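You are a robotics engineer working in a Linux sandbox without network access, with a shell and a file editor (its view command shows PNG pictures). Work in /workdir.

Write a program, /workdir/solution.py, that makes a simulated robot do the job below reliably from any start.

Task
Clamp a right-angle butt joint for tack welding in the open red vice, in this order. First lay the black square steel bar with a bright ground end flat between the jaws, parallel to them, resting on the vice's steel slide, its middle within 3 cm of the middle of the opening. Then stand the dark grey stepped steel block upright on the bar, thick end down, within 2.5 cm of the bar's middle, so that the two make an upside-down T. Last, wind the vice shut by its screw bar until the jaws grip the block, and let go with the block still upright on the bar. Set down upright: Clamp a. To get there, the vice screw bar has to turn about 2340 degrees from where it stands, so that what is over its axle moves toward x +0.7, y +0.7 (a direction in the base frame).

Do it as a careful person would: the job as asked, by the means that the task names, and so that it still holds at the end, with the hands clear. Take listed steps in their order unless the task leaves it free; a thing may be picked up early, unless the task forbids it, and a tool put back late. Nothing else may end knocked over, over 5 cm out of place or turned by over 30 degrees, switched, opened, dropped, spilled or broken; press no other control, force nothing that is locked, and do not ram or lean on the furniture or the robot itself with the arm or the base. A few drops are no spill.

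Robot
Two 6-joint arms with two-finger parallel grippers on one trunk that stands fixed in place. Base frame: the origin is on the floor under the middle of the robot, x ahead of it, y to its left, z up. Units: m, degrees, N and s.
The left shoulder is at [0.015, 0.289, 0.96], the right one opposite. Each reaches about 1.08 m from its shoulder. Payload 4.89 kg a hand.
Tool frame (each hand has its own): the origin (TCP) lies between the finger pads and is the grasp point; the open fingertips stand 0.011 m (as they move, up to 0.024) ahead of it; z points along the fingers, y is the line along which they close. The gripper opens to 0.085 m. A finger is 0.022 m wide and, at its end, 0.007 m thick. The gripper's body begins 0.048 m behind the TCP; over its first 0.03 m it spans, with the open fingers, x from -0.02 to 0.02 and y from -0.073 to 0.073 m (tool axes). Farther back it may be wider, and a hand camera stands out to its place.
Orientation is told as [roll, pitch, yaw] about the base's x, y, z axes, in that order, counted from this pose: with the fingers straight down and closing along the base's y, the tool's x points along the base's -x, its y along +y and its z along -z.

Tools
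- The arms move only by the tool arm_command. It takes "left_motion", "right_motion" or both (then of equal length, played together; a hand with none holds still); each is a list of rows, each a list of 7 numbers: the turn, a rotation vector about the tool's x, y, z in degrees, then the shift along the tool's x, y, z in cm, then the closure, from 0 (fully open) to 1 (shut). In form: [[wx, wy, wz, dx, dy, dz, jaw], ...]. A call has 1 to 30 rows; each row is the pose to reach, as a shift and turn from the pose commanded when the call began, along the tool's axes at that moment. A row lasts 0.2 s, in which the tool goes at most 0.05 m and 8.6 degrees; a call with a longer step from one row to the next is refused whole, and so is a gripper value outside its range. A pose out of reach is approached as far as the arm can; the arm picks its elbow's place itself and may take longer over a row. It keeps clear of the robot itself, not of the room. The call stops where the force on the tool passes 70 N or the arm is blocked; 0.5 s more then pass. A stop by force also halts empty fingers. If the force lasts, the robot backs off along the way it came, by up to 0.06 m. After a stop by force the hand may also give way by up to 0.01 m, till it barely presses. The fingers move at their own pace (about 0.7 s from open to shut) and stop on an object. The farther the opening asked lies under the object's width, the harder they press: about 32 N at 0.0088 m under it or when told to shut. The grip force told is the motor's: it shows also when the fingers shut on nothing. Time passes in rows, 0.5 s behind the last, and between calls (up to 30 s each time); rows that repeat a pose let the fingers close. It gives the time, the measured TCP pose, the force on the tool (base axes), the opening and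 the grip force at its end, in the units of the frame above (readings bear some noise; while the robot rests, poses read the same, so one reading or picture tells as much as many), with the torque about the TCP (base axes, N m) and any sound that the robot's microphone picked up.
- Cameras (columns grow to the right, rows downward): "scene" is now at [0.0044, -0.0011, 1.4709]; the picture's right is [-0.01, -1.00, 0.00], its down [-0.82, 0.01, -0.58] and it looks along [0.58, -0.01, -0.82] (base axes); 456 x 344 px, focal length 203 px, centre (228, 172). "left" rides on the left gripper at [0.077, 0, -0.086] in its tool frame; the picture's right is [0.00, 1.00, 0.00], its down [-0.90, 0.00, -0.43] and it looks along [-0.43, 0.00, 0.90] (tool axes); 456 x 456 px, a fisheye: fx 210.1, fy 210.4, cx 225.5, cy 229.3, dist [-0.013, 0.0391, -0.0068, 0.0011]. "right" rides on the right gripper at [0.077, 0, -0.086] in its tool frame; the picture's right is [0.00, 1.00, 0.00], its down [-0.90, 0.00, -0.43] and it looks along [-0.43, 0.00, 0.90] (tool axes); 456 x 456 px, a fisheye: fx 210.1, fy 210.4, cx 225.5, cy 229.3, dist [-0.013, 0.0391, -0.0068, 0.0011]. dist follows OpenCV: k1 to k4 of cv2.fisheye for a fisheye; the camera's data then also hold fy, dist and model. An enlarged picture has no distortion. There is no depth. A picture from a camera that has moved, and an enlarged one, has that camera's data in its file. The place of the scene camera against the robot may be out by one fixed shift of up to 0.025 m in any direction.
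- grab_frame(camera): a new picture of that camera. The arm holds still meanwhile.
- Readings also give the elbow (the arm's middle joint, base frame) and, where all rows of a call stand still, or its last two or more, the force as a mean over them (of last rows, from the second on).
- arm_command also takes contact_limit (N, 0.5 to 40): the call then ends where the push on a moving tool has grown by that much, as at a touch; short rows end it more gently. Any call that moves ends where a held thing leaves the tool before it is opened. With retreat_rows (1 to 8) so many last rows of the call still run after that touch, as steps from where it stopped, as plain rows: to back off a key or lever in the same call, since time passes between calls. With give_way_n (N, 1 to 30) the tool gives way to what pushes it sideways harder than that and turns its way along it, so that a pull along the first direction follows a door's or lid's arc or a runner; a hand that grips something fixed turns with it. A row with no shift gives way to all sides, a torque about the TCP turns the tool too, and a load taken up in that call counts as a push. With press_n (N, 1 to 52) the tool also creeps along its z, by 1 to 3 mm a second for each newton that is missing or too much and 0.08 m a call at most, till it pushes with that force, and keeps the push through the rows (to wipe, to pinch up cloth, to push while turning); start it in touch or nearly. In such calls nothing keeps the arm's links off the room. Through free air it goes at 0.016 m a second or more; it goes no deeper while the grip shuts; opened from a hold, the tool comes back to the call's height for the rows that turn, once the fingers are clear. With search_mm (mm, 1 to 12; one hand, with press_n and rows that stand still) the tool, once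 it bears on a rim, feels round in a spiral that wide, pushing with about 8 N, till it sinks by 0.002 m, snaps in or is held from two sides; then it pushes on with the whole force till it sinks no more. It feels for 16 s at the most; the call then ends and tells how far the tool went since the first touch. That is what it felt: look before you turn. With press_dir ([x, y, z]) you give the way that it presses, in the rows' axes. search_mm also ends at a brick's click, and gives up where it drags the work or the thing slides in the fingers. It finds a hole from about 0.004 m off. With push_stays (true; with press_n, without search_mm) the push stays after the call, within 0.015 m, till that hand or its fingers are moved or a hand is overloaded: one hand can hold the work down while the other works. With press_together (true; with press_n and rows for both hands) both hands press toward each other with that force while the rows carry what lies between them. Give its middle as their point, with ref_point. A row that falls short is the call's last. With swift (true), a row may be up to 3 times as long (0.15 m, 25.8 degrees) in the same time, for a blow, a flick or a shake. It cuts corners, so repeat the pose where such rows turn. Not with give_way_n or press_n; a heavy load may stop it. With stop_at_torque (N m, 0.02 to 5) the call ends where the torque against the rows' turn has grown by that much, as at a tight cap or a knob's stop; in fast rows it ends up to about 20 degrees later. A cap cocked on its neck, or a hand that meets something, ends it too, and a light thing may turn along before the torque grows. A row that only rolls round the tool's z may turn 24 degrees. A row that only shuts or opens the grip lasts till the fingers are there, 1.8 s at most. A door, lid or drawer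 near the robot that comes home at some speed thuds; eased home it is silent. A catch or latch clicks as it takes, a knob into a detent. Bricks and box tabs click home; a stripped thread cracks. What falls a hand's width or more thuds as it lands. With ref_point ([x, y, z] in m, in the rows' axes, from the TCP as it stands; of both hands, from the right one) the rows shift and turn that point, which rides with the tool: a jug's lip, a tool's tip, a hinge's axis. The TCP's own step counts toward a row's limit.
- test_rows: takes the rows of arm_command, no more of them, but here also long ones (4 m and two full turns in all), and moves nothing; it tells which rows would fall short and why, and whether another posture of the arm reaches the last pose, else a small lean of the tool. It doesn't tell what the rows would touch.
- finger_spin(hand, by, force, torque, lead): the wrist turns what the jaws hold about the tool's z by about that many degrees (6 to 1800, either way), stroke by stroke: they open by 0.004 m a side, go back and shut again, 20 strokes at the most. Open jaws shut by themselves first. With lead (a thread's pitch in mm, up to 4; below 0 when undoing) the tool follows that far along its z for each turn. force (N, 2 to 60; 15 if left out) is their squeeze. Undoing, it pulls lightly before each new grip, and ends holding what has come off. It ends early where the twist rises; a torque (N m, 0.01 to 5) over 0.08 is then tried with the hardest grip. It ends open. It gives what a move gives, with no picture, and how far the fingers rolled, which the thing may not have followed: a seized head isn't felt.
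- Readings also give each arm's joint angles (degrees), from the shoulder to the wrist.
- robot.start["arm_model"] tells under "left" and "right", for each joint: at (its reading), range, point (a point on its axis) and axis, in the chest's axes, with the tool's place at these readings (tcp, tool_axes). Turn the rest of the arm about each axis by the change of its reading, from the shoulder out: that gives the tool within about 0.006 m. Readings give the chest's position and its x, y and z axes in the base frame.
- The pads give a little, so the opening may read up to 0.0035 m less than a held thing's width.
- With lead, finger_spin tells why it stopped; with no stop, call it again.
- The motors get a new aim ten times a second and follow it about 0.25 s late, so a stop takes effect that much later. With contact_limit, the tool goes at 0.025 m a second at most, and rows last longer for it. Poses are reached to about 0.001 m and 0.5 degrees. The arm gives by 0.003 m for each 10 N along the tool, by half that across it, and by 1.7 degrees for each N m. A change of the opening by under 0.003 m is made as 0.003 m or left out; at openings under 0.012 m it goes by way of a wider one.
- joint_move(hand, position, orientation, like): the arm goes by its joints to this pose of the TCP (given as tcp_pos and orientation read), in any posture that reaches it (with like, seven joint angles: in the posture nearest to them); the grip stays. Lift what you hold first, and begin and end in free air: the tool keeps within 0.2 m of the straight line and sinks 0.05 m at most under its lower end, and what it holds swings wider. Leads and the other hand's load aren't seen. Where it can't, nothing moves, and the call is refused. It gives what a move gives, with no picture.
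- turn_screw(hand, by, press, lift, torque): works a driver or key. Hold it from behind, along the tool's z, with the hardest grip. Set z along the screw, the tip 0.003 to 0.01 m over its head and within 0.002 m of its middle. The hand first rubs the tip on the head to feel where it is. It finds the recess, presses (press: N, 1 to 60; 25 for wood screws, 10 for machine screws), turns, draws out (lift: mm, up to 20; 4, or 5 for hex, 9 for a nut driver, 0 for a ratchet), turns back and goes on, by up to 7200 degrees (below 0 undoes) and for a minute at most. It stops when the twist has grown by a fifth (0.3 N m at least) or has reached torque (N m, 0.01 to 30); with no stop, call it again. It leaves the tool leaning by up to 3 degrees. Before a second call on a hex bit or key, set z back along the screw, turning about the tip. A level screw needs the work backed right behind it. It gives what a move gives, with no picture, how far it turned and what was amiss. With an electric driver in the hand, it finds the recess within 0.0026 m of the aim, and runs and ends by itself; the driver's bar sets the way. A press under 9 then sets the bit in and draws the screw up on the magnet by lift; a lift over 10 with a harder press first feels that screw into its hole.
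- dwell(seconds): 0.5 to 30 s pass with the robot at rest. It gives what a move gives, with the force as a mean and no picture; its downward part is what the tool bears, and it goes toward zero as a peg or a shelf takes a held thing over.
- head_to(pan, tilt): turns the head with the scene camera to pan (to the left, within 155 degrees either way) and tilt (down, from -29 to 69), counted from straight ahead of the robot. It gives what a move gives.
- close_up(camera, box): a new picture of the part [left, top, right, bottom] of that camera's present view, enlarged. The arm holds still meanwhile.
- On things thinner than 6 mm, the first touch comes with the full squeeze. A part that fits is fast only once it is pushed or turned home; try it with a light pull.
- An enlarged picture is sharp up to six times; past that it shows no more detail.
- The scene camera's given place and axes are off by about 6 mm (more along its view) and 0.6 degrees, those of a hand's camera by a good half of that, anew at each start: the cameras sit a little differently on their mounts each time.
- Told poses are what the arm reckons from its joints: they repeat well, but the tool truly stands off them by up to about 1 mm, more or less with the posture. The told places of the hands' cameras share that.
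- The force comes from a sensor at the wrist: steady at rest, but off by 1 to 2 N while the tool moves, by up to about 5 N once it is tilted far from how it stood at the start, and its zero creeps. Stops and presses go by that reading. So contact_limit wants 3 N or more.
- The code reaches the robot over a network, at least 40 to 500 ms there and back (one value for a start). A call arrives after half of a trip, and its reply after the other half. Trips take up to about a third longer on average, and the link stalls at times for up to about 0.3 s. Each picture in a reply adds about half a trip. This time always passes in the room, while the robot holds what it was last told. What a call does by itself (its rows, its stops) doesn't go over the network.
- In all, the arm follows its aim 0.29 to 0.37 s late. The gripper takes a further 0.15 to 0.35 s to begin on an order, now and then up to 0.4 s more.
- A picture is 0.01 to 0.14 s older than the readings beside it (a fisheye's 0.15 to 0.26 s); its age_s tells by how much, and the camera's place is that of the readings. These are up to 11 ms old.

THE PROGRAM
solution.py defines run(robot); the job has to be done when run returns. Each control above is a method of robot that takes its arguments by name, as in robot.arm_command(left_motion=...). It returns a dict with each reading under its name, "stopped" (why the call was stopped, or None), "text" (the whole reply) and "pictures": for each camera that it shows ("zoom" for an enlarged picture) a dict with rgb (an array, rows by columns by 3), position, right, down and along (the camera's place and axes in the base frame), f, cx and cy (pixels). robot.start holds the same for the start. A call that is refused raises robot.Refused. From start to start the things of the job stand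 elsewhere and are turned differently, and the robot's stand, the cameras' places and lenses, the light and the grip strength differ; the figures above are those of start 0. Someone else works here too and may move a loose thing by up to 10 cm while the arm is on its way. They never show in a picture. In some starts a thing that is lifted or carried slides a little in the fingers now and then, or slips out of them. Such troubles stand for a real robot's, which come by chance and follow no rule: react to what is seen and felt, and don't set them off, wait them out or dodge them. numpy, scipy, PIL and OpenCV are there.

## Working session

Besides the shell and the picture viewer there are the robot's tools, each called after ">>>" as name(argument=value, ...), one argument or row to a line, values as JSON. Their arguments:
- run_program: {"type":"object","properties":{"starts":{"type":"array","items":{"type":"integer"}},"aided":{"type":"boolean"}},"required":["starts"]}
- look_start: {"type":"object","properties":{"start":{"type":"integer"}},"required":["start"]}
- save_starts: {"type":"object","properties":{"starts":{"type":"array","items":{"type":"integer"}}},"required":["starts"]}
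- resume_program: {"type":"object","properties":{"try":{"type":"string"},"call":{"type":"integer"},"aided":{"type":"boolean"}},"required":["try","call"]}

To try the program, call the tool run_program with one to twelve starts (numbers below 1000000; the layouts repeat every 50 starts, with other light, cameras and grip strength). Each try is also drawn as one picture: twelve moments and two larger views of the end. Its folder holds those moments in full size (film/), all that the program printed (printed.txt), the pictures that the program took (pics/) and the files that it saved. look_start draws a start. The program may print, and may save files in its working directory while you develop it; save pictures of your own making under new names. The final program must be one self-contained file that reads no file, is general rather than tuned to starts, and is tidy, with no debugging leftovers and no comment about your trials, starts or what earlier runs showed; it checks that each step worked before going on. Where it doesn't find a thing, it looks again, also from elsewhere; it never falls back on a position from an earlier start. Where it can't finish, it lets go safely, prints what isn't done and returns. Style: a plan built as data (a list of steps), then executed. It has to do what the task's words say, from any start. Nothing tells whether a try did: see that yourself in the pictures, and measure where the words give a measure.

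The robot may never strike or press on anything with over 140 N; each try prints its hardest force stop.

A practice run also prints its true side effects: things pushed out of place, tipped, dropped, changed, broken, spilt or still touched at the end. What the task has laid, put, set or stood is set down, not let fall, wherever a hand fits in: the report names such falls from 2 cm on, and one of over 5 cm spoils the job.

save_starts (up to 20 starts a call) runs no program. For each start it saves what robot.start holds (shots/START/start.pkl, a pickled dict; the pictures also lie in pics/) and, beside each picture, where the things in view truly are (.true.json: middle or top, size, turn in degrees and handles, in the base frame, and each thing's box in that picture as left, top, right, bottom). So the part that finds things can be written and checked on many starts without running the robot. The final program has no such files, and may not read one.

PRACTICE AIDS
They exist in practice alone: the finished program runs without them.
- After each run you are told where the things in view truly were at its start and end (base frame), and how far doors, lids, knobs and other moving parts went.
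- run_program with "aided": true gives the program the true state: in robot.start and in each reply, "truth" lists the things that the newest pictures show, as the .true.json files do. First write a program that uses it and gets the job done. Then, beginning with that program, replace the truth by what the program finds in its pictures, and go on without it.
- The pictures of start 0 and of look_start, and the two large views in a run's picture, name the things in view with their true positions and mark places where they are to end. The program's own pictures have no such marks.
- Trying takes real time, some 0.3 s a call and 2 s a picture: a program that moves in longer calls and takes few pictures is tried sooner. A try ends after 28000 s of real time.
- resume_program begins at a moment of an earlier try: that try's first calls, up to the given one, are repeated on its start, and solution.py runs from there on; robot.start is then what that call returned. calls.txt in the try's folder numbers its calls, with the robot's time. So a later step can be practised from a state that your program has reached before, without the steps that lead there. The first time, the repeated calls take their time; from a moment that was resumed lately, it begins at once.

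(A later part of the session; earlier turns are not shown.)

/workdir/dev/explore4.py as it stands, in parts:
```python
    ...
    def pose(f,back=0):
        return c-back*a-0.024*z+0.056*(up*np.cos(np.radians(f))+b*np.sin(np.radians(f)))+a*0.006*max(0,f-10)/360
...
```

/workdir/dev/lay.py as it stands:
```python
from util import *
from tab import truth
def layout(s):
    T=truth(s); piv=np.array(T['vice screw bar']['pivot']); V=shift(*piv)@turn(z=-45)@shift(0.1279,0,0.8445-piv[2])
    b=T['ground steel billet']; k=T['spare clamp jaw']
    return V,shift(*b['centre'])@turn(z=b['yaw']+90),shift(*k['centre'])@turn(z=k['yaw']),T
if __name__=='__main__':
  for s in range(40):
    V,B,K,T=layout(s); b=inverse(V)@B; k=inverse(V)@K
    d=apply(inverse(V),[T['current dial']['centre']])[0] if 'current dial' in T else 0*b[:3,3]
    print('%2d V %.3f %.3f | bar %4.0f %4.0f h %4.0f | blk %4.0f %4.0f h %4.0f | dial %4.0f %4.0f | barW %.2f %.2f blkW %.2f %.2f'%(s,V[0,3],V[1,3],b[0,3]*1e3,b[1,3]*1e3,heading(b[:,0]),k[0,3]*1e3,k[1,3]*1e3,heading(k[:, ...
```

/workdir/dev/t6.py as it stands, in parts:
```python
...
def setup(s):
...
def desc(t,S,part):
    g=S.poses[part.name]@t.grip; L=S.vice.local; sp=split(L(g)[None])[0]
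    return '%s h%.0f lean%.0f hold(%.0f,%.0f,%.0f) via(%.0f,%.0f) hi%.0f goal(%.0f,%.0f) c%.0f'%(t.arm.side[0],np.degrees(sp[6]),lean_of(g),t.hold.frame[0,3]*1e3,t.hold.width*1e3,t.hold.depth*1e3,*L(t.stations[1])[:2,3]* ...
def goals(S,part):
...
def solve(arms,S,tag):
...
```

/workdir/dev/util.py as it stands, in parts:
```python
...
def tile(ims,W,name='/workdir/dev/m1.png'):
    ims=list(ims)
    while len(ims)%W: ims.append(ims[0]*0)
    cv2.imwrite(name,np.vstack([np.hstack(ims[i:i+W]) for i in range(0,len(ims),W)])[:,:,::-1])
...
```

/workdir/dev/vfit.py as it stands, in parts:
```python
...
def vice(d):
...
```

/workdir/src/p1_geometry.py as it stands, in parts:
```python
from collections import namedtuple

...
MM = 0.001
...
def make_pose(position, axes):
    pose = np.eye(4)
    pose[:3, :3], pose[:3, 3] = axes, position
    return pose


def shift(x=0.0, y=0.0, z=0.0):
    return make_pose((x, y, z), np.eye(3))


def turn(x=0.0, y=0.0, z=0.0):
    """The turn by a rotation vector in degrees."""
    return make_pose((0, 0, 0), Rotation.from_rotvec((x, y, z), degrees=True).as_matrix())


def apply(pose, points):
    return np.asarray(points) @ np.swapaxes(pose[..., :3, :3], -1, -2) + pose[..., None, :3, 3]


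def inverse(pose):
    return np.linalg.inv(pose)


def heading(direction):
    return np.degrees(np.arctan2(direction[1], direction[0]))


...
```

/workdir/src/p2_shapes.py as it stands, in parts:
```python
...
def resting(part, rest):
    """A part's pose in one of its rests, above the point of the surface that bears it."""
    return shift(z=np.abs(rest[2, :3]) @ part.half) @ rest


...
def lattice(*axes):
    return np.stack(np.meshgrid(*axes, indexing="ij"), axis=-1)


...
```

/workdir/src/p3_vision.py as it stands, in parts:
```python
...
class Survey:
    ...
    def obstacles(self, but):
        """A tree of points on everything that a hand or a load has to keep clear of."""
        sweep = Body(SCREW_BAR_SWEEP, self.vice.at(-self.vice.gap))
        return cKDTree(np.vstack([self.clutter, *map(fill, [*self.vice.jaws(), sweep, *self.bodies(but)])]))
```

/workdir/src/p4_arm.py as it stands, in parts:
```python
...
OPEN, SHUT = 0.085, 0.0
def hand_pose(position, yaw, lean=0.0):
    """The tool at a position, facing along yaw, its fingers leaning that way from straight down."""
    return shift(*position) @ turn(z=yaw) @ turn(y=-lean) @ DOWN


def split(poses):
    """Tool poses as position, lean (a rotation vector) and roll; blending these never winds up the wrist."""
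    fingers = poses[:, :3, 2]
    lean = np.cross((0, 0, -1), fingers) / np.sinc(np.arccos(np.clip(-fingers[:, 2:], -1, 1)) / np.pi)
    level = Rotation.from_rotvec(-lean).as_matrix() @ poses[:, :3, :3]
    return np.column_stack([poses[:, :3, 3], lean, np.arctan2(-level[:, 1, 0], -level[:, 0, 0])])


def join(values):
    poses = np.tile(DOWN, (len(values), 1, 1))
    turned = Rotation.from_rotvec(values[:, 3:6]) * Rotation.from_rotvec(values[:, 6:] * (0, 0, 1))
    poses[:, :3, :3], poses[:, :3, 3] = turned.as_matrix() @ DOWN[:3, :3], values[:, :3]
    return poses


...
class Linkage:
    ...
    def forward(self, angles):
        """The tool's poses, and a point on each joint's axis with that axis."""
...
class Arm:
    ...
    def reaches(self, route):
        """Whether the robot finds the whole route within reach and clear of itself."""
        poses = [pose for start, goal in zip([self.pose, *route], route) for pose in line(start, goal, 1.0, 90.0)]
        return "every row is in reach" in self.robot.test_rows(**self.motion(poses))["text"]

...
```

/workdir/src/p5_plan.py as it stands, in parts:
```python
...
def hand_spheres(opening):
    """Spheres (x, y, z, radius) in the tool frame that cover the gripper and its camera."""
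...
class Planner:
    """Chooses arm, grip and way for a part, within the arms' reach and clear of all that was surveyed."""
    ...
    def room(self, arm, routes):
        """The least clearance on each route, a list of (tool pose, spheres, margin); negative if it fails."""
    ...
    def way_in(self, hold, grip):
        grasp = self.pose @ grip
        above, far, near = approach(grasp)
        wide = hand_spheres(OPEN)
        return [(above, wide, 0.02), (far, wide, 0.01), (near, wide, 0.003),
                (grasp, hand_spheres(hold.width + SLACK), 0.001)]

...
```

```bash
cd /workdir/dev && ls ../src && cat > t7.py <<'E'
from t6 import *
for s in (38,0,6,28):
    arms,S=setup(s); P=Planner(arms,S,BAR); A=arms[1]; print('start',s)
    for x,depth in ((0,-4.5),(0,6),(-18,6),(18,6),(-34,6),(34,6),(-34,-4.5)):
      for yaw in (45,-135):
        o=''
        for lean in (0,16,-16,35,-35,53,-53):
            g=hand_pose((P.pose@shift(x*MM))[:3,3],yaw,lean)@shift(z=depth*MM-0.0234)
            sp=hand_spheres(0.051); m=apply(g,sp[:,:3]); d=P.obstacles.query(m)[0]-sp[:,3]; i=d.argmin()
            h=Hold(0,0.033,0,0,0); w=P.way_in(h,inverse(P.pose)@g)
            r=[P.room(A,[w[:k]])[0]*1e3 for k in (2,3,4)]
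            o+=' | %d: %.0f@%.0f %s'%(lean,d[i]*1e3,sp[i,2]*1e3,'/'.join('X' if v<-500 else '%.0f'%v for v in r))
        print(x,depth,yaw+45,o)
E
OMP_NUM_THREADS=1 python t7.py
```

```text
p0_doc.py
p1_geometry.py
p2_shapes.py
p3_vision.py
p4_arm.py
p5_plan.py
start 38
0 -4.5 90  | 0: -7@-29 12/11/-8 | 16: -7@-29 12/11/-8 | -16: -10@-29 12/7/-11 | 35: -2@16 12/12/-3 | -35: -10@-29 12/-5/-11 | 53: -1@16 12/12/-2 | -53: -16@-54 12/-7/-30
0 -4.5 -90  | 0: -7@-29 12/11/-8 | 16: -10@-29 12/7/-11 | -16: -7@-29 12/11/-8 | 35: -14@-108 12/-5/-15 | -35: -2@16 12/12/-3 | 53: -20@-108 12/-7/-30 | -53: -1@16 12/12/-2
0 6 90  | 0: -10@-29 12/1/-11 | 16: -9@-29 12/0/-10 | -16: -9@-29 12/-3/-10 | 35: -4@16 12/11/-5 | -35: -11@-54 12/-6/-12 | 53: -4@16 12/12/-5 | -53: -11@-54 11/-13/-31
0 6 -90  | 0: -10@-29 12/1/-11 | 16: -9@-29 12/-3/-10 | -16: -9@-29 12/0/-10 | 35: -11@-54 12/-6/-18 | -35: -4@16 12/11/-5 | 53: -18@-108 11/-14/-31 | -53: -4@16 12/12/-5
-18 6 90  | 0: -11@-29 12/1/-12 | 16: -3@16 12/11/-4 | -16: -10@-29 12/-3/-11 | 35: -5@16 12/12/-6 | -35: -11@-54 12/-6/-12 | 53: -4@16 12/12/-5 | -53: -13@-79 -3/-15/-22
-18 6 -90  | 0: -11@-29 12/1/-12 | 16: -10@-29 12/-3/-11 | -16: -3@16 12/11/-4 | 35: -11@-54 12/-6/-12 | -35: -5@16 12/12/-6 | 53: -13@-79 -3/-23/-23 | -53: -4@16 12/12/-5
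18 6 90  | 0: -9@-29 12/1/-10 | 16: -9@-29 12/-3/-10 | -16: -9@-29 12/-3/-10 | 35: -9@-29 12/-6/-10 | -35: -11@-54 12/-6/-12 | 53: -8@-29 12/8/-9 | -53: -10@-54 4/-8/-37
18 6 -90  | 0: -9@-29 12/1/-10 | 16: -9@-29 12/-3/-10 | -16: -9@-29 12/-3/-10 | 35: -21@-108 12/-6/-22 | -35: -9@-29 12/-6/-10 | 53: -16@-108 4/-8/-37 | -53: -8@-29 12/8/-9
-34 6 90  | 0: -1@16 12/11/-2 | 16: -2@16 12/12/-3 | -16: -8@-29 12/-3/-9 | 35: -4@16 12/12/-5 | -35: -11@-54 12/-6/-12 | 53: -5@16 X/X/X | -53: -13@-79 -5/-12/-17
-34 6 -90  | 0: -1@16 12/11/-2 | 16: -8@-29 12/-3/-9 | -16: -2@16 12/12/-3 | 35: -11@-54 12/-6/-12 | -35: -4@16 12/12/-5 | 53: -13@-79 -5/-24/-24 | -53: -5@16 X/X/X
34 6 90  | 0: -9@-29 12/1/-10 | 16: -9@-29 12/-3/-10 | -16: -9@-29 12/-3/-10 | 35: -11@-54 12/-6/-12 | -35: -10@-29 12/-6/-11 | 53: -10@-29 12/-7/-11 | -53: -10@-29 X/X/X
34 6 -90  | 0: -9@-29 12/1/-10 | 16: -9@-29 12/-3/-10 | -16: -9@-29 12/-3/-10 | 35: -18@-108 12/-6/-19 | -35: -11@-54 12/-6/-12 | 53: -20@-108 X/X/X | -53: -10@-29 12/-7/-11
-34 -4.5 90  | 0: 4@-29 12/12/3 | 16: 8@16 12/12/7 | -16: -11@-29 12/7/-12 | 35: 4@16 12/12/3 | -35: -10@-29 12/-5/-11 | 53: 0@16 12/12/-1 | -53: -16@-54 1/-9/-17
-34 -4.5 -90  | 0: 4@-29 12/12/3 | 16: -11@-29 12/7/-12 | -16: 8@16 12/12/7 | 35: -10@-29 12/-5/-11 | -35: 4@16 12/12/3 | 53: -16@-54 1/-21/-21 | -53: 0@16 12/12/-1
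start 0
0 -4.5 90  | 0: 2@-79 -22/-22/-22 | 16: 2@-79 -22/-22/-22 | -16: 1@-170 -58/-58/-58 | 35: -4@-79 -18/-18/-18 | -35: -22@-130 X/X/X | 53: -3@-54 -2/-11/-11 | -53: -23@-90 X/X/X
0 -4.5 -90  | 0: -19@-108 -27/-27/-27 | 16: -16@-108 -58/-58/-58 | -16: 2@-79 -22/-22/-22 | 35: -22@-130 X/X/X | -35: -4@-79 -18/-18/-18 | 53: -23@-90 X/X/X | -53: -3@-54 -2/-11/-11
0 6 90  | 0: 2@-79 -22/-22/-22 | 16: 2@-79 -22/-22/-22 | -16: 2@-79 -56/-56/-56 | 35: -1@-79 -20/-20/-20 | -35: -20@-130 X/X/X | 53: -4@-79 -6/-14/-14 | -53: -21@-90 X/X/X
0 6 -90  | 0: -18@-108 -29/-29/-29 | 16: -18@-108 -56/-56/-56 | -16: 2@-79 -22/-22/-22 | 35: -20@-130 X/X/X | -35: -1@-79 -20/-20/-20 | 53: -21@-90 X/X/X | -53: -4@-79 -6/-14/-14
-18 6 90  | 0: 2@-79 -22/-22/-22 | 16: 2@-79 -25/-25/-25 | -16: 2@-79 -43/-44/-44 | 35: -5@-79 -16/-16/-16 | -35: -22@-170 X/X/X | 53: -2@-54 5/-9/-9 | -53: -22@-130 X/X/X
-18 6 -90  | 0: -5@-108 -22/-22/-22 | 16: -19@-108 -43/-44/-44 | -16: 2@-79 -25/-25/-25 | 35: -22@-170 X/X/X | -35: -5@-79 -16/-16/-16 | 53: -22@-130 X/X/X | -53: -2@-54 5/-9/-9
18 6 90  | 0: 2@-79 -22/-23/-23 | 16: 2@-79 -22/-22/-22 | -16: -10@-170 -67/-67/-67 | 35: 2@-79 -23/-23/-23 | -35: -21@-130 X/X/X | 53: -2@-79 -13/-18/-18 | -53: -21@-90 X/X/X
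18 6 -90  | 0: -19@-108 -30/-30/-30 | 16: -10@-170 -67/-67/-67 | -16: -3@-108 -22/-22/-22 | 35: -21@-130 X/X/X | -35: 2@-79 -23/-23/-23 | 53: -21@-90 X/X/X | -53: -2@-79 -13/-18/-18
-34 6 90  | 0: 2@-79 -22/-22/-22 | 16: -3@-79 -25/-25/-25 | -16: 2@-79 -32/-38/-38 | 35: -2@-54 -6/-11/-11 | -35: -12@-170 X/X/X | 53: 2@-54 12/1/1 | -53: -19@-130 X/X/X
-34 6 -90  | 0: 2@-79 -22/-22/-22 | 16: -18@-108 -32/-38/-38 | -16: -3@-79 -25/-25/-25 | 35: -21@-108 X/X/X | -35: -2@-54 -6/-11/-11 | 53: -19@-130 X/X/X | -53: 2@-54 12/1/1
34 6 90  | 0: 2@-79 -29/-30/-30 | 16: 2@-79 -22/-22/-22 | -16: -20@-170 -65/-65/-65 | 35: 2@-79 -23/-23/-23 | -35: -23@-90 X/X/X | 53: 2@-79 -18/-19/-19 | -53: -18@-108 X/X/X
34 6 -90  | 0: -17@-108 -29/-30/-30 | 16: -20@-170 -65/-65/-65 | -16: -18@-108 -22/-22/-22 | 35: -23@-90 X/X/X | -35: 2@-79 -23/-23/-23 | 53: -17@-79 X/X/X | -53: 2@-79 -18/-19/-19
-34 -4.5 90  | 0: 2@-79 -22/-22/-22 | 16: -5@-79 -25/-25/-25 | -16: 2@-79 -34/-36/-36 | 35: 1@-54 -5/-11/-11 | -35: -17@-170 X/X/X | 53: 5@-54 12/2/2 | -53: -23@-130 X/X/X
-34 -4.5 -90  | 0: 2@-79 -22/-22/-22 | 16: -17@-108 -34/-36/-36 | -16: -5@-79 -25/-25/-25 | 35: -19@-108 X/X/X | -35: 1@-54 -5/-11/-11 | 53: -23@-130 X/X/X | -53: 5@-54 12/2/2
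start 6
0 -4.5 90  | 0: -1@-79 -25/-25/-25 | 16: -1@-79 -25/-25/-25 | -16: -1@-79 -49/-49/-49 | 35: -6@-79 -16/-16/-16 | -35: -25@-170 X/X/X | 53: -2@-54 7/-7/-7 | -53: -19@-130 X/X/X
0 -4.5 -90  | 0: -8@-108 -25/-25/-25 | 16: -19@-108 -49/-49/-49 | -16: -1@-79 -25/-25/-25 | 35: -25@-170 X/X/X | -35: -6@-79 -16/-16/-16 | 53: -19@-130 X/X/X | -53: -2@-54 7/-7/-7
0 6 90  | 0: -1@-79 -24/-24/-24 | 16: -0@-79 -25/-25/-25 | -16: -0@-79 -47/-47/-47 | 35: -9@-79 -20/-20/-20 | -35: -25@-170 X/X/X | 53: -5@-54 1/-13/-13 | -53: -24@-130 X/X/X
0 6 -90  | 0: -8@-108 -24/-24/-24 | 16: -19@-108 -47/-47/-47 | -16: -0@-79 -25/-25/-25 | 35: -25@-170 X/X/X | -35: -9@-79 -20/-20/-20 | 53: -24@-130 X/X/X | -53: -5@-54 1/-13/-13
-18 6 90  | 0: -1@-79 -24/-24/-24 | 16: -5@-79 -24/-24/-24 | -16: -0@-79 -34/-34/-34 | 35: -5@-54 -9/-14/-14 | -35: -15@-170 X/X/X | 53: -1@-54 11/-2/-2 | -53: -22@-130 X/X/X
-18 6 -90  | 0: -1@-79 -24/-24/-24 | 16: -19@-108 -34/-34/-34 | -16: -5@-79 -24/-24/-24 | 35: -21@-108 X/X/X | -35: -5@-54 -9/-14/-14 | 53: -22@-130 X/X/X | -53: -1@-54 11/-2/-2
18 6 90  | 0: -1@-79 -24/-24/-24 | 16: -0@-79 -24/-24/-24 | -16: -1@-170 -60/-60/-60 | 35: -3@-79 -23/-23/-23 | -35: -24@-130 X/X/X | 53: -7@-79 -9/-17/-17 | -53: -24@-90 X/X/X
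18 6 -90  | 0: -19@-108 -30/-30/-30 | 16: -18@-108 -60/-60/-60 | -16: -0@-79 -24/-24/-24 | 35: -24@-130 X/X/X | -35: -3@-79 -23/-23/-23 | 53: -24@-90 X/X/X | -53: -7@-79 -9/-17/-17
-34 6 90  | 0: -1@-79 -24/-24/-24 | 16: -6@-79 -24/-24/-24 | -16: -0@-79 -24/-24/-24 | 35: -1@-54 -1/-9/-9 | -35: -4@-170 X/X/X | 53: 3@-54 12/4/2 | -53: -25@-170 X/X/X
-34 6 -90  | 0: -1@-79 -24/-24/-24 | 16: -6@-108 -29/-29/-29 | -16: -6@-79 -24/-24/-24 | 35: -21@-108 X/X/X | -35: -1@-54 -1/-9/-9 | 53: -25@-170 X/X/X | -53: 3@-54 12/4/2
34 6 90  | 0: -1@-79 -24/-24/-24 | 16: -0@-79 -24/-24/-24 | -16: -12@-170 -70/-70/-70 | 35: -1@-79 -23/-23/-23 | -35: -24@-130 X/X/X | 53: -4@-79 -15/-18/-18 | -53: -23@-90 X/X/X
34 6 -90  | 0: -19@-108 -30/-30/-30 | 16: -12@-170 -70/-70/-70 | -16: -5@-108 -24/-24/-24 | 35: -24@-130 X/X/X | -35: -1@-79 -23/-23/-23 | 53: -23@-90 X/X/X | -53: -4@-79 -15/-18/-18
-34 -4.5 90  | 0: -1@-79 -25/-25/-25 | 16: -6@-54 -25/-25/-25 | -16: -1@-79 -25/-25/-25 | 35: 2@-79 3/-5/-5 | -35: -8@-170 X/X/X | 53: 6@-54 12/10/5 | -53: -21@-170 X/X/X
-34 -4.5 -90  | 0: -1@-79 -25/-25/-25 | 16: -8@-108 -29/-29/-29 | -16: -6@-54 -25/-25/-25 | 35: -20@-108 X/X/X | -35: 2@-79 3/-5/-5 | 53: -21@-170 X/X/X | -53: 6@-54 12/10/5
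start 28
0 -4.5 90  | 0: -5@-29 12/12/-6 | 16: 6@16 12/12/5 | -16: -10@-29 12/7/-11 | 35: 4@16 12/12/3 | -35: -10@-29 12/-5/-11 | 53: 0@16 12/12/-1 | -53: -17@-54 X/X/X
0 -4.5 -90  | 0: -5@-29 12/12/-6 | 16: -10@-29 12/7/-11 | -16: 6@16 12/12/5 | 35: -10@-29 12/-5/-11 | -35: 4@16 12/12/3 | 53: -17@-54 X/X/X | -53: 0@16 12/12/-1
0 6 90  | 0: -7@-29 12/3/-8 | 16: -3@16 12/12/-4 | -16: -7@-29 12/-3/-8 | 35: -4@16 12/12/-5 | -35: -11@-54 12/-7/-12 | 53: -4@16 12/12/-5 | -53: -13@-79 X/X/X
0 6 -90  | 0: -7@-29 12/3/-8 | 16: -7@-29 12/-3/-8 | -16: -3@16 12/12/-4 | 35: -11@-54 12/-7/-12 | -35: -4@16 12/12/-5 | 53: -13@-79 X/X/X | -53: -4@16 12/12/-5
-18 6 90  | 0: -1@16 12/12/-2 | 16: -2@16 12/12/-3 | -16: -3@16 12/1/-4 | 35: -3@16 12/12/-4 | -35: -11@-54 12/-7/-12 | 53: -3@16 12/12/-4 | -53: -13@-79 X/X/X
-18 6 -90  | 0: -1@16 12/12/-2 | 16: -3@16 12/1/-4 | -16: -2@16 12/12/-3 | 35: -11@-54 12/-7/-12 | -35: -3@16 12/12/-4 | 53: -13@-79 X/X/X | -53: -3@16 12/12/-4
18 6 90  | 0: -11@-29 12/1/-12 | 16: -11@-29 12/2/-12 | -16: -9@-29 12/-3/-10 | 35: -4@16 12/12/-5 | -35: -11@-54 12/-6/-12 | 53: -4@16 12/12/-5 | -53: -12@-79 X/X/X
18 6 -90  | 0: -11@-29 12/1/-12 | 16: -9@-29 12/-3/-10 | -16: -11@-29 12/2/-12 | 35: -11@-54 12/-6/-12 | -35: -4@16 12/12/-5 | 53: -12@-79 X/X/X | -53: -4@16 12/12/-5
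-34 6 90  | 0: 1@16 12/12/0 | 16: 3@16 12/12/2 | -16: -0@16 12/12/-1 | 35: 4@16 12/12/3 | -35: -9@-54 12/-5/-10 | 53: 6@16 12/12/5 | -53: -13@-79 X/X/X
-34 6 -90  | 0: 1@16 12/12/0 | 16: -0@16 12/12/-1 | -16: 3@16 12/12/2 | 35: -9@-54 12/-5/-10 | -35: 4@16 12/12/3 | 53: -13@-79 X/X/X | -53: 6@16 12/12/5
34 6 90  | 0: -9@-29 12/1/-10 | 16: -11@-29 12/-3/-12 | -16: -9@-29 12/-3/-10 | 35: -10@-29 12/0/-11 | -35: -11@-54 12/-7/-12 | 53: -5@16 12/12/-6 | -53: -16@-54 X/X/X
34 6 -90  | 0: -9@-29 12/1/-10 | 16: -9@-29 12/-3/-10 | -16: -11@-29 12/-3/-12 | 35: -11@-54 12/-7/-12 | -35: -10@-29 12/0/-11 | 53: -16@-54 X/X/X | -53: -5@16 12/12/-6
-34 -4.5 90  | 0: 10@16 12/12/9 | 16: 12@16 12/12/11 | -16: 8@16 12/12/7 | 35: 14@16 12/12/12 | -35: -4@-29 12/-5/-9 | 53: 14@16 12/12/11 | -53: -16@-54 X/X/X
-34 -4.5 -90  | 0: 10@16 12/12/9 | 16: 8@16 12/12/7 | -16: 12@16 12/12/11 | 35: -4@-29 12/-5/-9 | -35: 14@16 12/12/12 | 53: -16@-54 X/X/X | -53: 14@16 12/12/12
```

```bash
cd /workdir && cat > src/p5_plan.py <<'E'


# --------------------------------------------------------------------------- planning how to move a part

SLACK = 0.016  # how much wider than a part the fingers come down around it
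LOW_CARRY, HIGH_CARRY, DRAG = 0.03, 0.045, 0.005  # a load's height over the bench, over the jaws, and when dragged
ROOMY = 0.012  # clearance beyond this counts for no more
LEANS = (0, 8, -8, 16, -16, 25, -25, 35, -35, 45, -45, 53, -53, 60, -60)

# A hold's frame lies in the part, with y along the line of closing. The fingertips go past its origin by depth.
# The fingers may lean about that line up to steepest and are tilted across it by tilt.
Hold = namedtuple("Hold", "frame width depth steepest cost tilt drags", defaults=(0, False))
VICE_HOLDS = {
    "bar": [Hold(np.eye(4), 0.033, -4.5 * MM, 8, 0)],
    "block": [Hold(shift(z=-9 * MM), 0.036, depth * MM, 35, cost) for depth, cost in ((0, 0), (-7, 10))]}
BENCH_HOLDS = {
    "bar": [Hold(turn(x=roll) @ shift(x * MM), 0.033, depth * MM, 60, abs(x) + 2 * abs(tilt) - depth, tilt, x != 0)
            for roll in (0, 90) for x in (0, -18, 18, -34, 34) for depth, tilt in ((6, 0), (-5, 0), (3, 14), (3, -14))],
    "block": [Hold(shift(z=-9 * MM) @ turn(z=yaw), width, depth * MM, 60, cost)
              for yaw, width, depth, cost in ((0, 0.036, 7, 0), (0, 0.036, -7, 25), (90, 0.0305, 7, 5))]}

# A grip is the tool's pose in the part's frame; the stations are the part's poses on its way, the goal last.
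Transfer = namedtuple("Transfer", "cost arm hold grip stations")


def tip_reach(opening):
    """How far the fingertips stand ahead of the TCP."""
    return 0.0242 - 0.0132 * (opening / OPEN) ** 3


@lru_cache
def hand_spheres(opening):
    """Spheres (x, y, z, radius) in the tool frame that cover the gripper and its camera."""
    half, tip = opening / 2 / MM, tip_reach(opening) / MM
    side = [(x, half + 5, tip - back, 5.5) for x in (-6, 6) for back in (5, 15, 25, 35)]
    side += [(x, half + 19, tip - 50, 12) for x in (-7, 7)]
    side += [(0, half + 26, tip - 75, 17), (0, 52, tip - 100, 19), (80, 30, -108, 22), (80, 10, -108, 22)]
    body = [(0, 0, -back, 40) for back in (90, 130, 170)]
    return MM * np.array(side + [(x, -y, z, radius) for x, y, z, radius in side] + body)


def lean_of(poses):
    return np.degrees(np.arccos(np.clip(-poses[..., 2, 2], -1, 1)))


def at_height(pose, height):
    return shift(z=height - pose[2, 3]) @ pose


def approach(grasp):
    """The tool's poses on its way in to a grasp: above it, then the two from which it looks at the part."""
    far, near = grasp @ shift(z=-0.1), grasp @ shift(z=-0.05)
    return [shift(-0.06, 0, 0.1) @ far, far, near]


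class Planner:
    """Chooses arm, grip and way for a part, within the arms' reach and clear of all that was surveyed."""

    def __init__(self, arms, survey, part):
        self.arms, self.vice, self.part = arms, survey.vice, part
        self.pose, self.obstacles = survey.poses[part.name], survey.obstacles(but=part)
        self.bench = self.vice.pose[2, 3] + BENCH_Z

    def clearance(self, arm, angles, spheres):
        """How far the spheres in the tool frame, and forearm and wrist, keep from all obstacles."""
        tool, joints, _ = arm.linkage.forward(angles)
        forearm = np.linspace(joints[:, 2], joints[:, 3], 5, axis=1)
        middles = np.concatenate([apply(tool, spheres[..., :3]), forearm, joints[:, 4:]], axis=1)
        radii = np.pad(spheres[..., 3], ((0, 0), (0, 7)), constant_values=0.068)
        gaps = self.obstacles.query(middles, distance_upper_bound=0.11)[0] - radii
        return np.where((middles[..., 2] - radii).min(axis=1) > self.bench + 2 * MM, gaps.min(axis=1), -1)

    def room(self, arm, routes):
        """What each route, a list of (tool pose, spheres, margin), leaves to spare; negative if it fails.

        A leg that begins inside its margin need only come no closer than it begins.
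        """
        room, angles = np.full(len(routes), ROOMY), np.tile(arm.angles, (len(routes), 1))
        here = split(np.tile(arm.pose, (len(routes), 1, 1)))
        for legs in zip(*routes):
            goals, spheres, margins = map(np.array, zip(*legs))
            margins = np.minimum(margins, np.maximum(self.clearance(arm, angles, spheres) - 2 * MM, -2 * MM))
            way = split(goals) - here
            steps = int(max(np.linalg.norm(way[:, :3], axis=1).max() / 0.025, np.abs(way[:, 3:]).max() / 0.2)) + 1
            for _ in range(steps):
                here, live = here + way / steps, room >= 0
                if live.any():
                    angles[live], met = arm.linkage.solve(join(here[live]), angles[live])
                    spare = self.clearance(arm, angles[live], spheres[live]) - margins[live]
                    room[live] = np.where(met, np.minimum(room[live], spare), -1)
        return room

    def way_in(self, hold, grip):
        grasp, wide = self.pose @ grip, hand_spheres(OPEN)
        return [*zip(approach(grasp), [wide] * 3, (0.02, 0.01, 0.003)), (grasp, hand_spheres(hold.width + SLACK), MM)]

    def way_on(self, hold, grip, stations):
        """The legs from lift-off to the goal; the last millimetres are left to the sense of touch."""
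        axis = np.eye(3)[self.part.half.argmax()] * (self.part.half.max() - 0.013)
        load = np.column_stack([apply(inverse(grip), np.linspace(-axis, axis, 7)), np.full(7, 0.013)])
        spheres = np.vstack([hand_spheres(hold.width), load])
        margins = [0.0] + [0.02] * (len(stations) - 2) + [-0.01]
        return [(station @ grip, spheres, margin) for station, margin in zip(stations, margins)]

    def grips(self, holds):
        """The (cost, arm, hold, grip) with which a hand can take the part."""
        grips, found = [], []
        for hold in holds:
            frame = self.pose @ hold.frame
            for yaw, lean in product(heading(frame[:3, 1]) + np.array([90, -90]), LEANS):
                if abs(frame[2, 1]) < 0.3 and abs(lean) <= hold.steepest:
                    grasp = shift(*frame[:3, 3]) @ turn(z=yaw) @ turn(x=hold.tilt) @ hand_pose((0, 0, 0), 0, lean)
                    grips.append((hold, inverse(self.pose) @ grasp @ shift(z=hold.depth - tip_reach(hold.width))))
        for arm in self.arms:
            rooms = self.room(arm, [self.way_in(*grip) for grip in grips])
            found += [(hold.cost + lean_of(self.pose @ grip) - 3 * room / MM, arm, hold, grip)
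                      for (hold, grip), room in zip(grips, rooms) if room >= 0]
        return sorted(found, key=lambda entry: entry[0])[:40]

    def choose(self, holds, ways):
        """The cheapest transfer that is clear, or None. ways(hold) lists the (cost, stations) to pick from."""
        options = []
        for cost, arm, hold, grip in self.grips(holds):
            costs, stations = zip(*ways(hold))
            places = np.array([way[-1] for way in stations]) @ grip
            rolls = split(places)[:, 6] - split((self.pose @ grip)[None])[0, 6]
            costs = cost + np.array(costs) + 0.5 * lean_of(places) + 4 * np.abs(rolls)
            fit = (lean_of(places) < hold.steepest + 3) & (np.abs(places[:, 2, 1]) < 0.3)
            options += [Transfer(costs[i], arm, hold, grip, stations[i]) for i in np.argsort(costs) if fit[i]][:40]
        options.sort(key=lambda option: option.cost)
        for first in range(0, len(options), 100):
            passed = []
            for arm in self.arms:
                batch = [option for option in options[first:first + 100] if option.arm is arm]
                routes = [self.way_in(*option[2:4]) + self.way_on(*option[2:]) for option in batch]
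                passed += [entry for entry, room in zip(zip(batch, routes), self.room(arm, routes)) if room >= 0]
            for option, route in sorted(passed, key=lambda entry: entry[0].cost)[:10]:
                if option.arm.reaches([pose for pose, *_ in route]):
                    return option
        return None

    def free_spots(self, radius):
        """Places on the bench, away from its edge, with so much room around and in reach from straight above."""
        grid = lattice(np.arange(0.09, 0.3, 0.03), np.arange(0, 0.5, 0.03), [BENCH_Z])
        spots = apply(self.vice.pose, grid.reshape(-1, 3))
        reach = np.min([np.linalg.norm((spots - arm.linkage.points[0])[:, :2], axis=1) for arm in self.arms], axis=0)
        return spots[(self.obstacles.query(spots + (0, 0, 0.02))[0] > radius) & (reach < 0.86)]

    def stations(self, via, goal, low, high):
        return [at_height(self.pose, low), at_height(via, low), at_height(via, high), at_height(goal, high), goal]

    def into_vice(self, goals):
        """A transfer that stays low over the bench and rises only beside the vice, if there is room for that."""
        low, high = self.pose[2, 3] + LOW_CARRY, self.vice.pose[2, 3] + self.part.half[2] + HIGH_CARRY
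        spots = self.free_spots(0.065)
        costs = (100 * np.linalg.norm((spots - goals[0][:3, 3])[:, :2], axis=1)
                 + 40 * np.linalg.norm((spots - self.pose[:3, 3])[:, :2], axis=1))
        ways = [(70, self.stations(self.pose, goal, low, high)) for goal in goals]
        ways += [(costs[i], self.stations(make_pose(spots[i], goal[:3, :3]), goal, low, high))
                 for i in np.argsort(costs)[:16:2] for goal in goals]
        return self.choose(VICE_HOLDS[self.part.name], lambda hold: ways)

    def aside(self):
        """A transfer to a free place on the bench, where the part then rests in its proper way."""
        rests = [turn(x=roll) for roll in ((0, 90, 180, 270) if self.part is BAR else (0,))]
        spots = self.free_spots(0.085)
        lengths = np.linalg.norm((spots - self.pose[:3, 3])[:, :2], axis=1)
        level = max(self.pose[2, 3], self.bench + self.part.half[2])
        lifted, dragged = [], []
        for i in [i for i in np.argsort(lengths) if lengths[i] > 0.05][:30:3]:
            for yaw, rest in product(heading(self.pose[:3, 1]) + np.arange(0, 360, 45), rests):
                goal = shift(*spots[i]) @ turn(z=yaw) @ resting(self.part, rest)
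                for ways, cost, low, high in ((lifted, 0, LOW_CARRY, LOW_CARRY), (lifted, 25, LOW_CARRY, 0.11),
                                              (dragged, 0, DRAG, DRAG)):
                    ways.append((cost + 50 * lengths[i], self.stations(self.pose, goal, level + low, level + high)))
        return lifted and self.choose(BENCH_HOLDS[self.part.name], lambda hold: dragged if hold.drags else lifted)
E
sed -i 's/^from collections import namedtuple$/from collections import namedtuple\nfrom functools import lru_cache\nfrom itertools import product/' src/p1_geometry.py
cd dev && sed -i "s/hold(%.0f,%.0f,%.0f)/hold(%.0f,%.0f,%.0f,t%d)/; s/t.hold.depth\*1e3,/t.hold.depth*1e3,t.hold.tilt,/" t6.py && export OMP_NUM_THREADS=1 && (python t6.py 0 2 5 6 8 11 12 17 22 > a.txt & python t6.py 23 24 26 28 32 34 35 38 9 > b.txt; wait); cat a.txt b.txt
```

```text
0 | ASIDE bar: r h90 lean14 hold(0,33,3,t-14) via(307,25) hi0 goal(240,30) c13 | bar: r h-90 lean0 hold(0,33,-5,t0) via(210,30) hi140 goal(-36,0) c-10 | block: l h-31 lean0 hold(0,36,0,t0) via(90,150) hi140 goal(-50,0) c-8 22s
2 | ASIDE bar: r h-90 lean16 hold(0,33,6,t0) via(236,257) hi0 goal(210,210) c-15 | bar: r h-90 lean0 hold(0,33,-5,t0) via(90,150) hi140 goal(-36,0) c-11 | block: l h-41 lean0 hold(0,36,0,t0) via(90,150) hi140 goal(-50,0) c-5 24s
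5 | ASIDE bar: r h-88 lean21 hold(0,33,3,t14) via(237,361) hi0 goal(180,240) c35 | bar: r h-90 lean0 hold(0,33,-5,t0) via(90,150) hi140 goal(-36,0) c-11 | block: l h88 lean0 hold(0,36,0,t0) via(90,150) hi140 goal(-50,0) c0 25s
6 | ASIDE bar: r h90 lean14 hold(0,33,3,t-14) via(310,9) hi0 goal(240,-0) c14 | bar: r h-90 lean0 hold(0,33,-5,t0) via(210,-0) hi140 goal(-36,0) c-10 | block: r h49 lean16 hold(0,36,0,t0) via(90,150) hi140 goal(-50,0) c18 21s
8 | ASIDE bar: r h90 lean16 hold(0,33,-5,t0) via(115,268) hi0 goal(240,90) c4 | bar: r h-90 lean8 hold(0,33,-5,t0) via(210,60) hi140 goal(-36,0) c3 | block: r h166 lean0 hold(0,36,0,t0) via(90,150) hi140 goal(-50,0) c-13 22s
11 | bar STUCK | block: l h75 lean0 hold(0,36,0,t0) via(90,150) hi140 goal(-50,0) c-4 99s
12 | bar: r h90 lean8 hold(0,33,-5,t0) via(90,150) hi140 goal(-36,0) c-1 | block: l h54 lean35 hold(0,36,0,t0) via(120,150) hi140 goal(-50,-0) c55 6s
17 | bar: r h90 lean0 hold(0,33,-5,t0) via(210,-0) hi140 goal(-36,0) c23 | block: l h23 lean0 hold(0,36,0,t0) via(90,150) hi140 goal(-50,0) c-5 7s
22 | ASIDE bar: r h-90 lean8 hold(-34,33,6,t0) via(67,320) hi0 goal(210,-0) c56 | bar: r h0 lean0 hold(0,33,-5,t0) via(210,-0) hi140 goal(-36,0) c-5 | block: l h20 lean8 hold(0,36,0,t0) via(90,150) hi140 goal(-50,0) c4 33s
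23 | ASIDE bar: r h-90 lean45 hold(0,33,-5,t0) via(154,432) hi0 goal(210,180) c49 | bar: r h-90 lean0 hold(0,33,-5,t0) via(90,150) hi140 goal(-36,0) c-11 | block: l h7 lean0 hold(0,36,0,t0) via(90,150) hi140 goal(-50,0) c-4 21s
24 | bar: r h-90 lean0 hold(0,33,-5,t0) via(90,150) hi140 goal(-36,0) c-10 | block: l h78 lean16 hold(0,36,-7,t0) via(90,150) hi140 goal(-50,0) c36 7s
26 | bar: r h-90 lean8 hold(0,33,-5,t0) via(90,150) hi140 goal(-36,0) c23 | block: l h62 lean0 hold(0,36,0,t0) via(90,150) hi140 goal(-50,0) c-3 7s
28 | bar: r h90 lean8 hold(0,33,-5,t0) via(210,-0) hi140 goal(-36,0) c37 | block: l h-19 lean0 hold(0,36,0,t0) via(90,150) hi140 goal(-50,-0) c-13 6s
32 | bar: l h90 lean0 hold(0,33,-5,t0) via(90,240) hi140 goal(-36,0) c-4 | block: l h-68 lean0 hold(0,36,0,t0) via(90,150) hi140 goal(-50,0) c-7 9s
34 | ASIDE bar: r h-90 lean35 hold(0,33,6,t0) via(158,397) hi0 goal(150,210) c20 | bar: r h-90 lean0 hold(0,33,-5,t0) via(90,150) hi140 goal(-36,0) c-13 | block: l h67 lean0 hold(0,36,0,t0) via(90,150) hi140 goal(-50,0) c-0 22s
35 | bar: l h-90 lean0 hold(0,33,-5,t0) via(90,150) hi140 goal(-36,0) c-6 | block: l h-21 lean16 hold(0,36,0,t0) via(90,150) hi140 goal(-50,0) c29 4s
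38 | ASIDE bar: r h-90 lean0 hold(-34,33,-5,t0) via(148,-28) hi0 goal(210,0) c32 | bar: r h-90 lean0 hold(0,33,-5,t0) via(210,0) hi140 goal(-36,0) c-11 | block: l h65 lean0 hold(0,36,0,t0) via(90,150) hi140 goal(-50,0) c-10 25s
9 | bar: l h-90 lean0 hold(0,33,-5,t0) via(90,150) hi140 goal(-36,0) c-16 | block: l h-23 lean0 hold(0,36,0,t0) via(90,150) hi140 goal(-50,0) c-8 10s
```

```bash
cd /workdir/dev && cat > t7.py <<'E'
from t6 import *
arms,S=setup(11)
for part in (BLOCK,BAR):
    P=Planner(arms,S,part); sp=P.free_spots(0.085); print((apply(inverse(S.vice.pose),sp)[:,:2]*1e3).round().astype(int).tolist())
    g=P.grips(BENCH_HOLDS[part.name]); print(len(g),[(round(c),a.side[0],round(h.frame[0,3]*1e3),h.depth,h.tilt,round(lean_of(P.pose@q))) for c,a,h,q in g[:40]])
E
OMP_NUM_THREADS=1 python t7.py
```

```text
[[90, 180], [90, 210], [90, 240], [120, 180], [120, 210], [120, 240], [150, 180], [150, 210], [180, 150], [180, 180], [180, 210], [210, 0], [210, 30], [210, 60], [210, 90], [210, 120], [210, 150], [210, 180], [210, 210], [240, 0], [240, 30], [240, 60], [240, 90], [270, 0], [270, 30]]
40 [(-36, 'l', 0, 0.007, 0, 0), (-36, 'l', 0, 0.007, 0, 0), (-31, 'l', 0, 0.007, 0, 0), (-31, 'l', 0, 0.007, 0, 0), (-28, 'l', 0, 0.007, 0, 8), (-28, 'l', 0, 0.007, 0, 8), (-28, 'l', 0, 0.007, 0, 8), (-28, 'l', 0, 0.007, 0, 8), (-28, 'r', 0, 0.007, 0, 8), (-23, 'l', 0, 0.007, 0, 8), (-23, 'l', 0, 0.007, 0, 8), (-20, 'l', 0, 0.007, 0, 16), (-20, 'l', 0, 0.007, 0, 16), (-20, 'r', 0, 0.007, 0, 16), (-15, 'l', 0, 0.007, 0, 16), (-15, 'l', 0, 0.007, 0, 16), (-11, 'l', 0, 0.007, 0, 25), (-11, 'l', 0, 0.007, 0, 25), (-11, 'r', 0, 0.007, 0, 25), (-11, 'l', 0, -0.007, 0, 0), (-11, 'l', 0, -0.007, 0, 0), (-6, 'l', 0, 0.007, 0, 25), (-6, 'l', 0, 0.007, 0, 25), (-3, 'l', 0, -0.007, 0, 8), (-3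, 'l', 0, -0.007, 0, 8), (-3, 'l', 0, -0.007, 0, 8), (-3, 'l', 0, -0.007, 0, 8), (-3, 'r', 0, -0.007, 0, 8), (-1, 'l', 0, 0.007, 0, 35), (-1, 'l', 0, 0.007, 0, 35), (4, 'l', 0, 0.007, 0, 35), (4, 'l', 0, 0.007, 0, 35), (5, 'l', 0, -0.007, 0, 16), (5, 'l', 0, -0.007, 0, 16), (5, 'r', 0, -0.007, 0, 16), (14, 'l', 0, -0.007, 0, 25), (14, 'l', 0, -0.007, 0, 25), (14, 'r', 0, -0.007, 0, 25), (14, 'l', 0, 0.007, 0, 45), (14, 'l', 0, 0.007, 0, 45)]
[[90, 180], [90, 210], [120, 180], [150, 180], [150, 210], [180, 150], [180, 180], [180, 210], [210, 0], [210, 30], [210, 60], [210, 90], [210, 120], [210, 150], [210, 180], [210, 210], [240, 0], [240, 30], [240, 60], [240, 90], [270, 0], [270, 30]]
40 [(-16, 'r', 0, 0.006, 0, 25), (-16, 'l', 0, 0.006, 0, 25), (-16, 'l', 0, 0.006, 0, 25), (-16, 'r', 0, 0.006, 0, 25), (-6, 'l', 0, -0.005, 0, 25), (-6, 'l', 0, -0.005, 0, 25), (-6, 'r', 0, -0.005, 0, 25), (-6, 'r', 0, -0.005, 0, 25), (1, 'l', 18, 0.006, 0, 25), (1, 'l', 18, 0.006, 0, 25), (1, 'r', 18, 0.006, 0, 25), (1, 'r', 18, 0.006, 0, 25), (3, 'l', 0, 0.003, 14, 14), (3, 'l', 0, 0.003, -14, 14), (5, 'l', 0, 0.003, 14, 16), (5, 'l', 0, 0.003, 14, 16), (5, 'l', 0, 0.003, -14, 16), (5, 'l', 0, 0.003, -14, 16), (9, 'l', -18, -0.005, 0, 16), (9, 'l', -18, -0.005, 0, 16), (9, 'r', -18, -0.005, 0, 16), (9, 'r', -18, -0.005, 0, 16), (10, 'l', 0, 0.003, 14, 21), (10, 'l', 0, 0.003, -14, 21), (10, 'r', 0, 0.003, 14, 21), (10, 'r', 0, 0.003, -14, 21), (12, 'l', 18, -0.005, 0, 25), (12, 'l', 18, -0.005, 0, 25), (12, 'r', 18, -0.005, 0, 25), (12, 'r', 18, -0.005, 0, 25), (16, 'l', 18, 0.006, 0, 35), (16, 'r', 18, 0.006, 0, 35), (16, 'l', 18, 0.006, 0, 35), (16, 'r', 18, 0.006, 0, 35), (17, 'l', -18, 0.006, 0, 16), (17, 'l', -18, 0.006, 0, 16), (17, 'r', -18, 0.006, 0, 16), (17, 'r', -18, 0.006,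 0, 16), (21, 'l', 18, 0.003, 14, 14), (21, 'l', 18, 0.003, -14, 14)]
```

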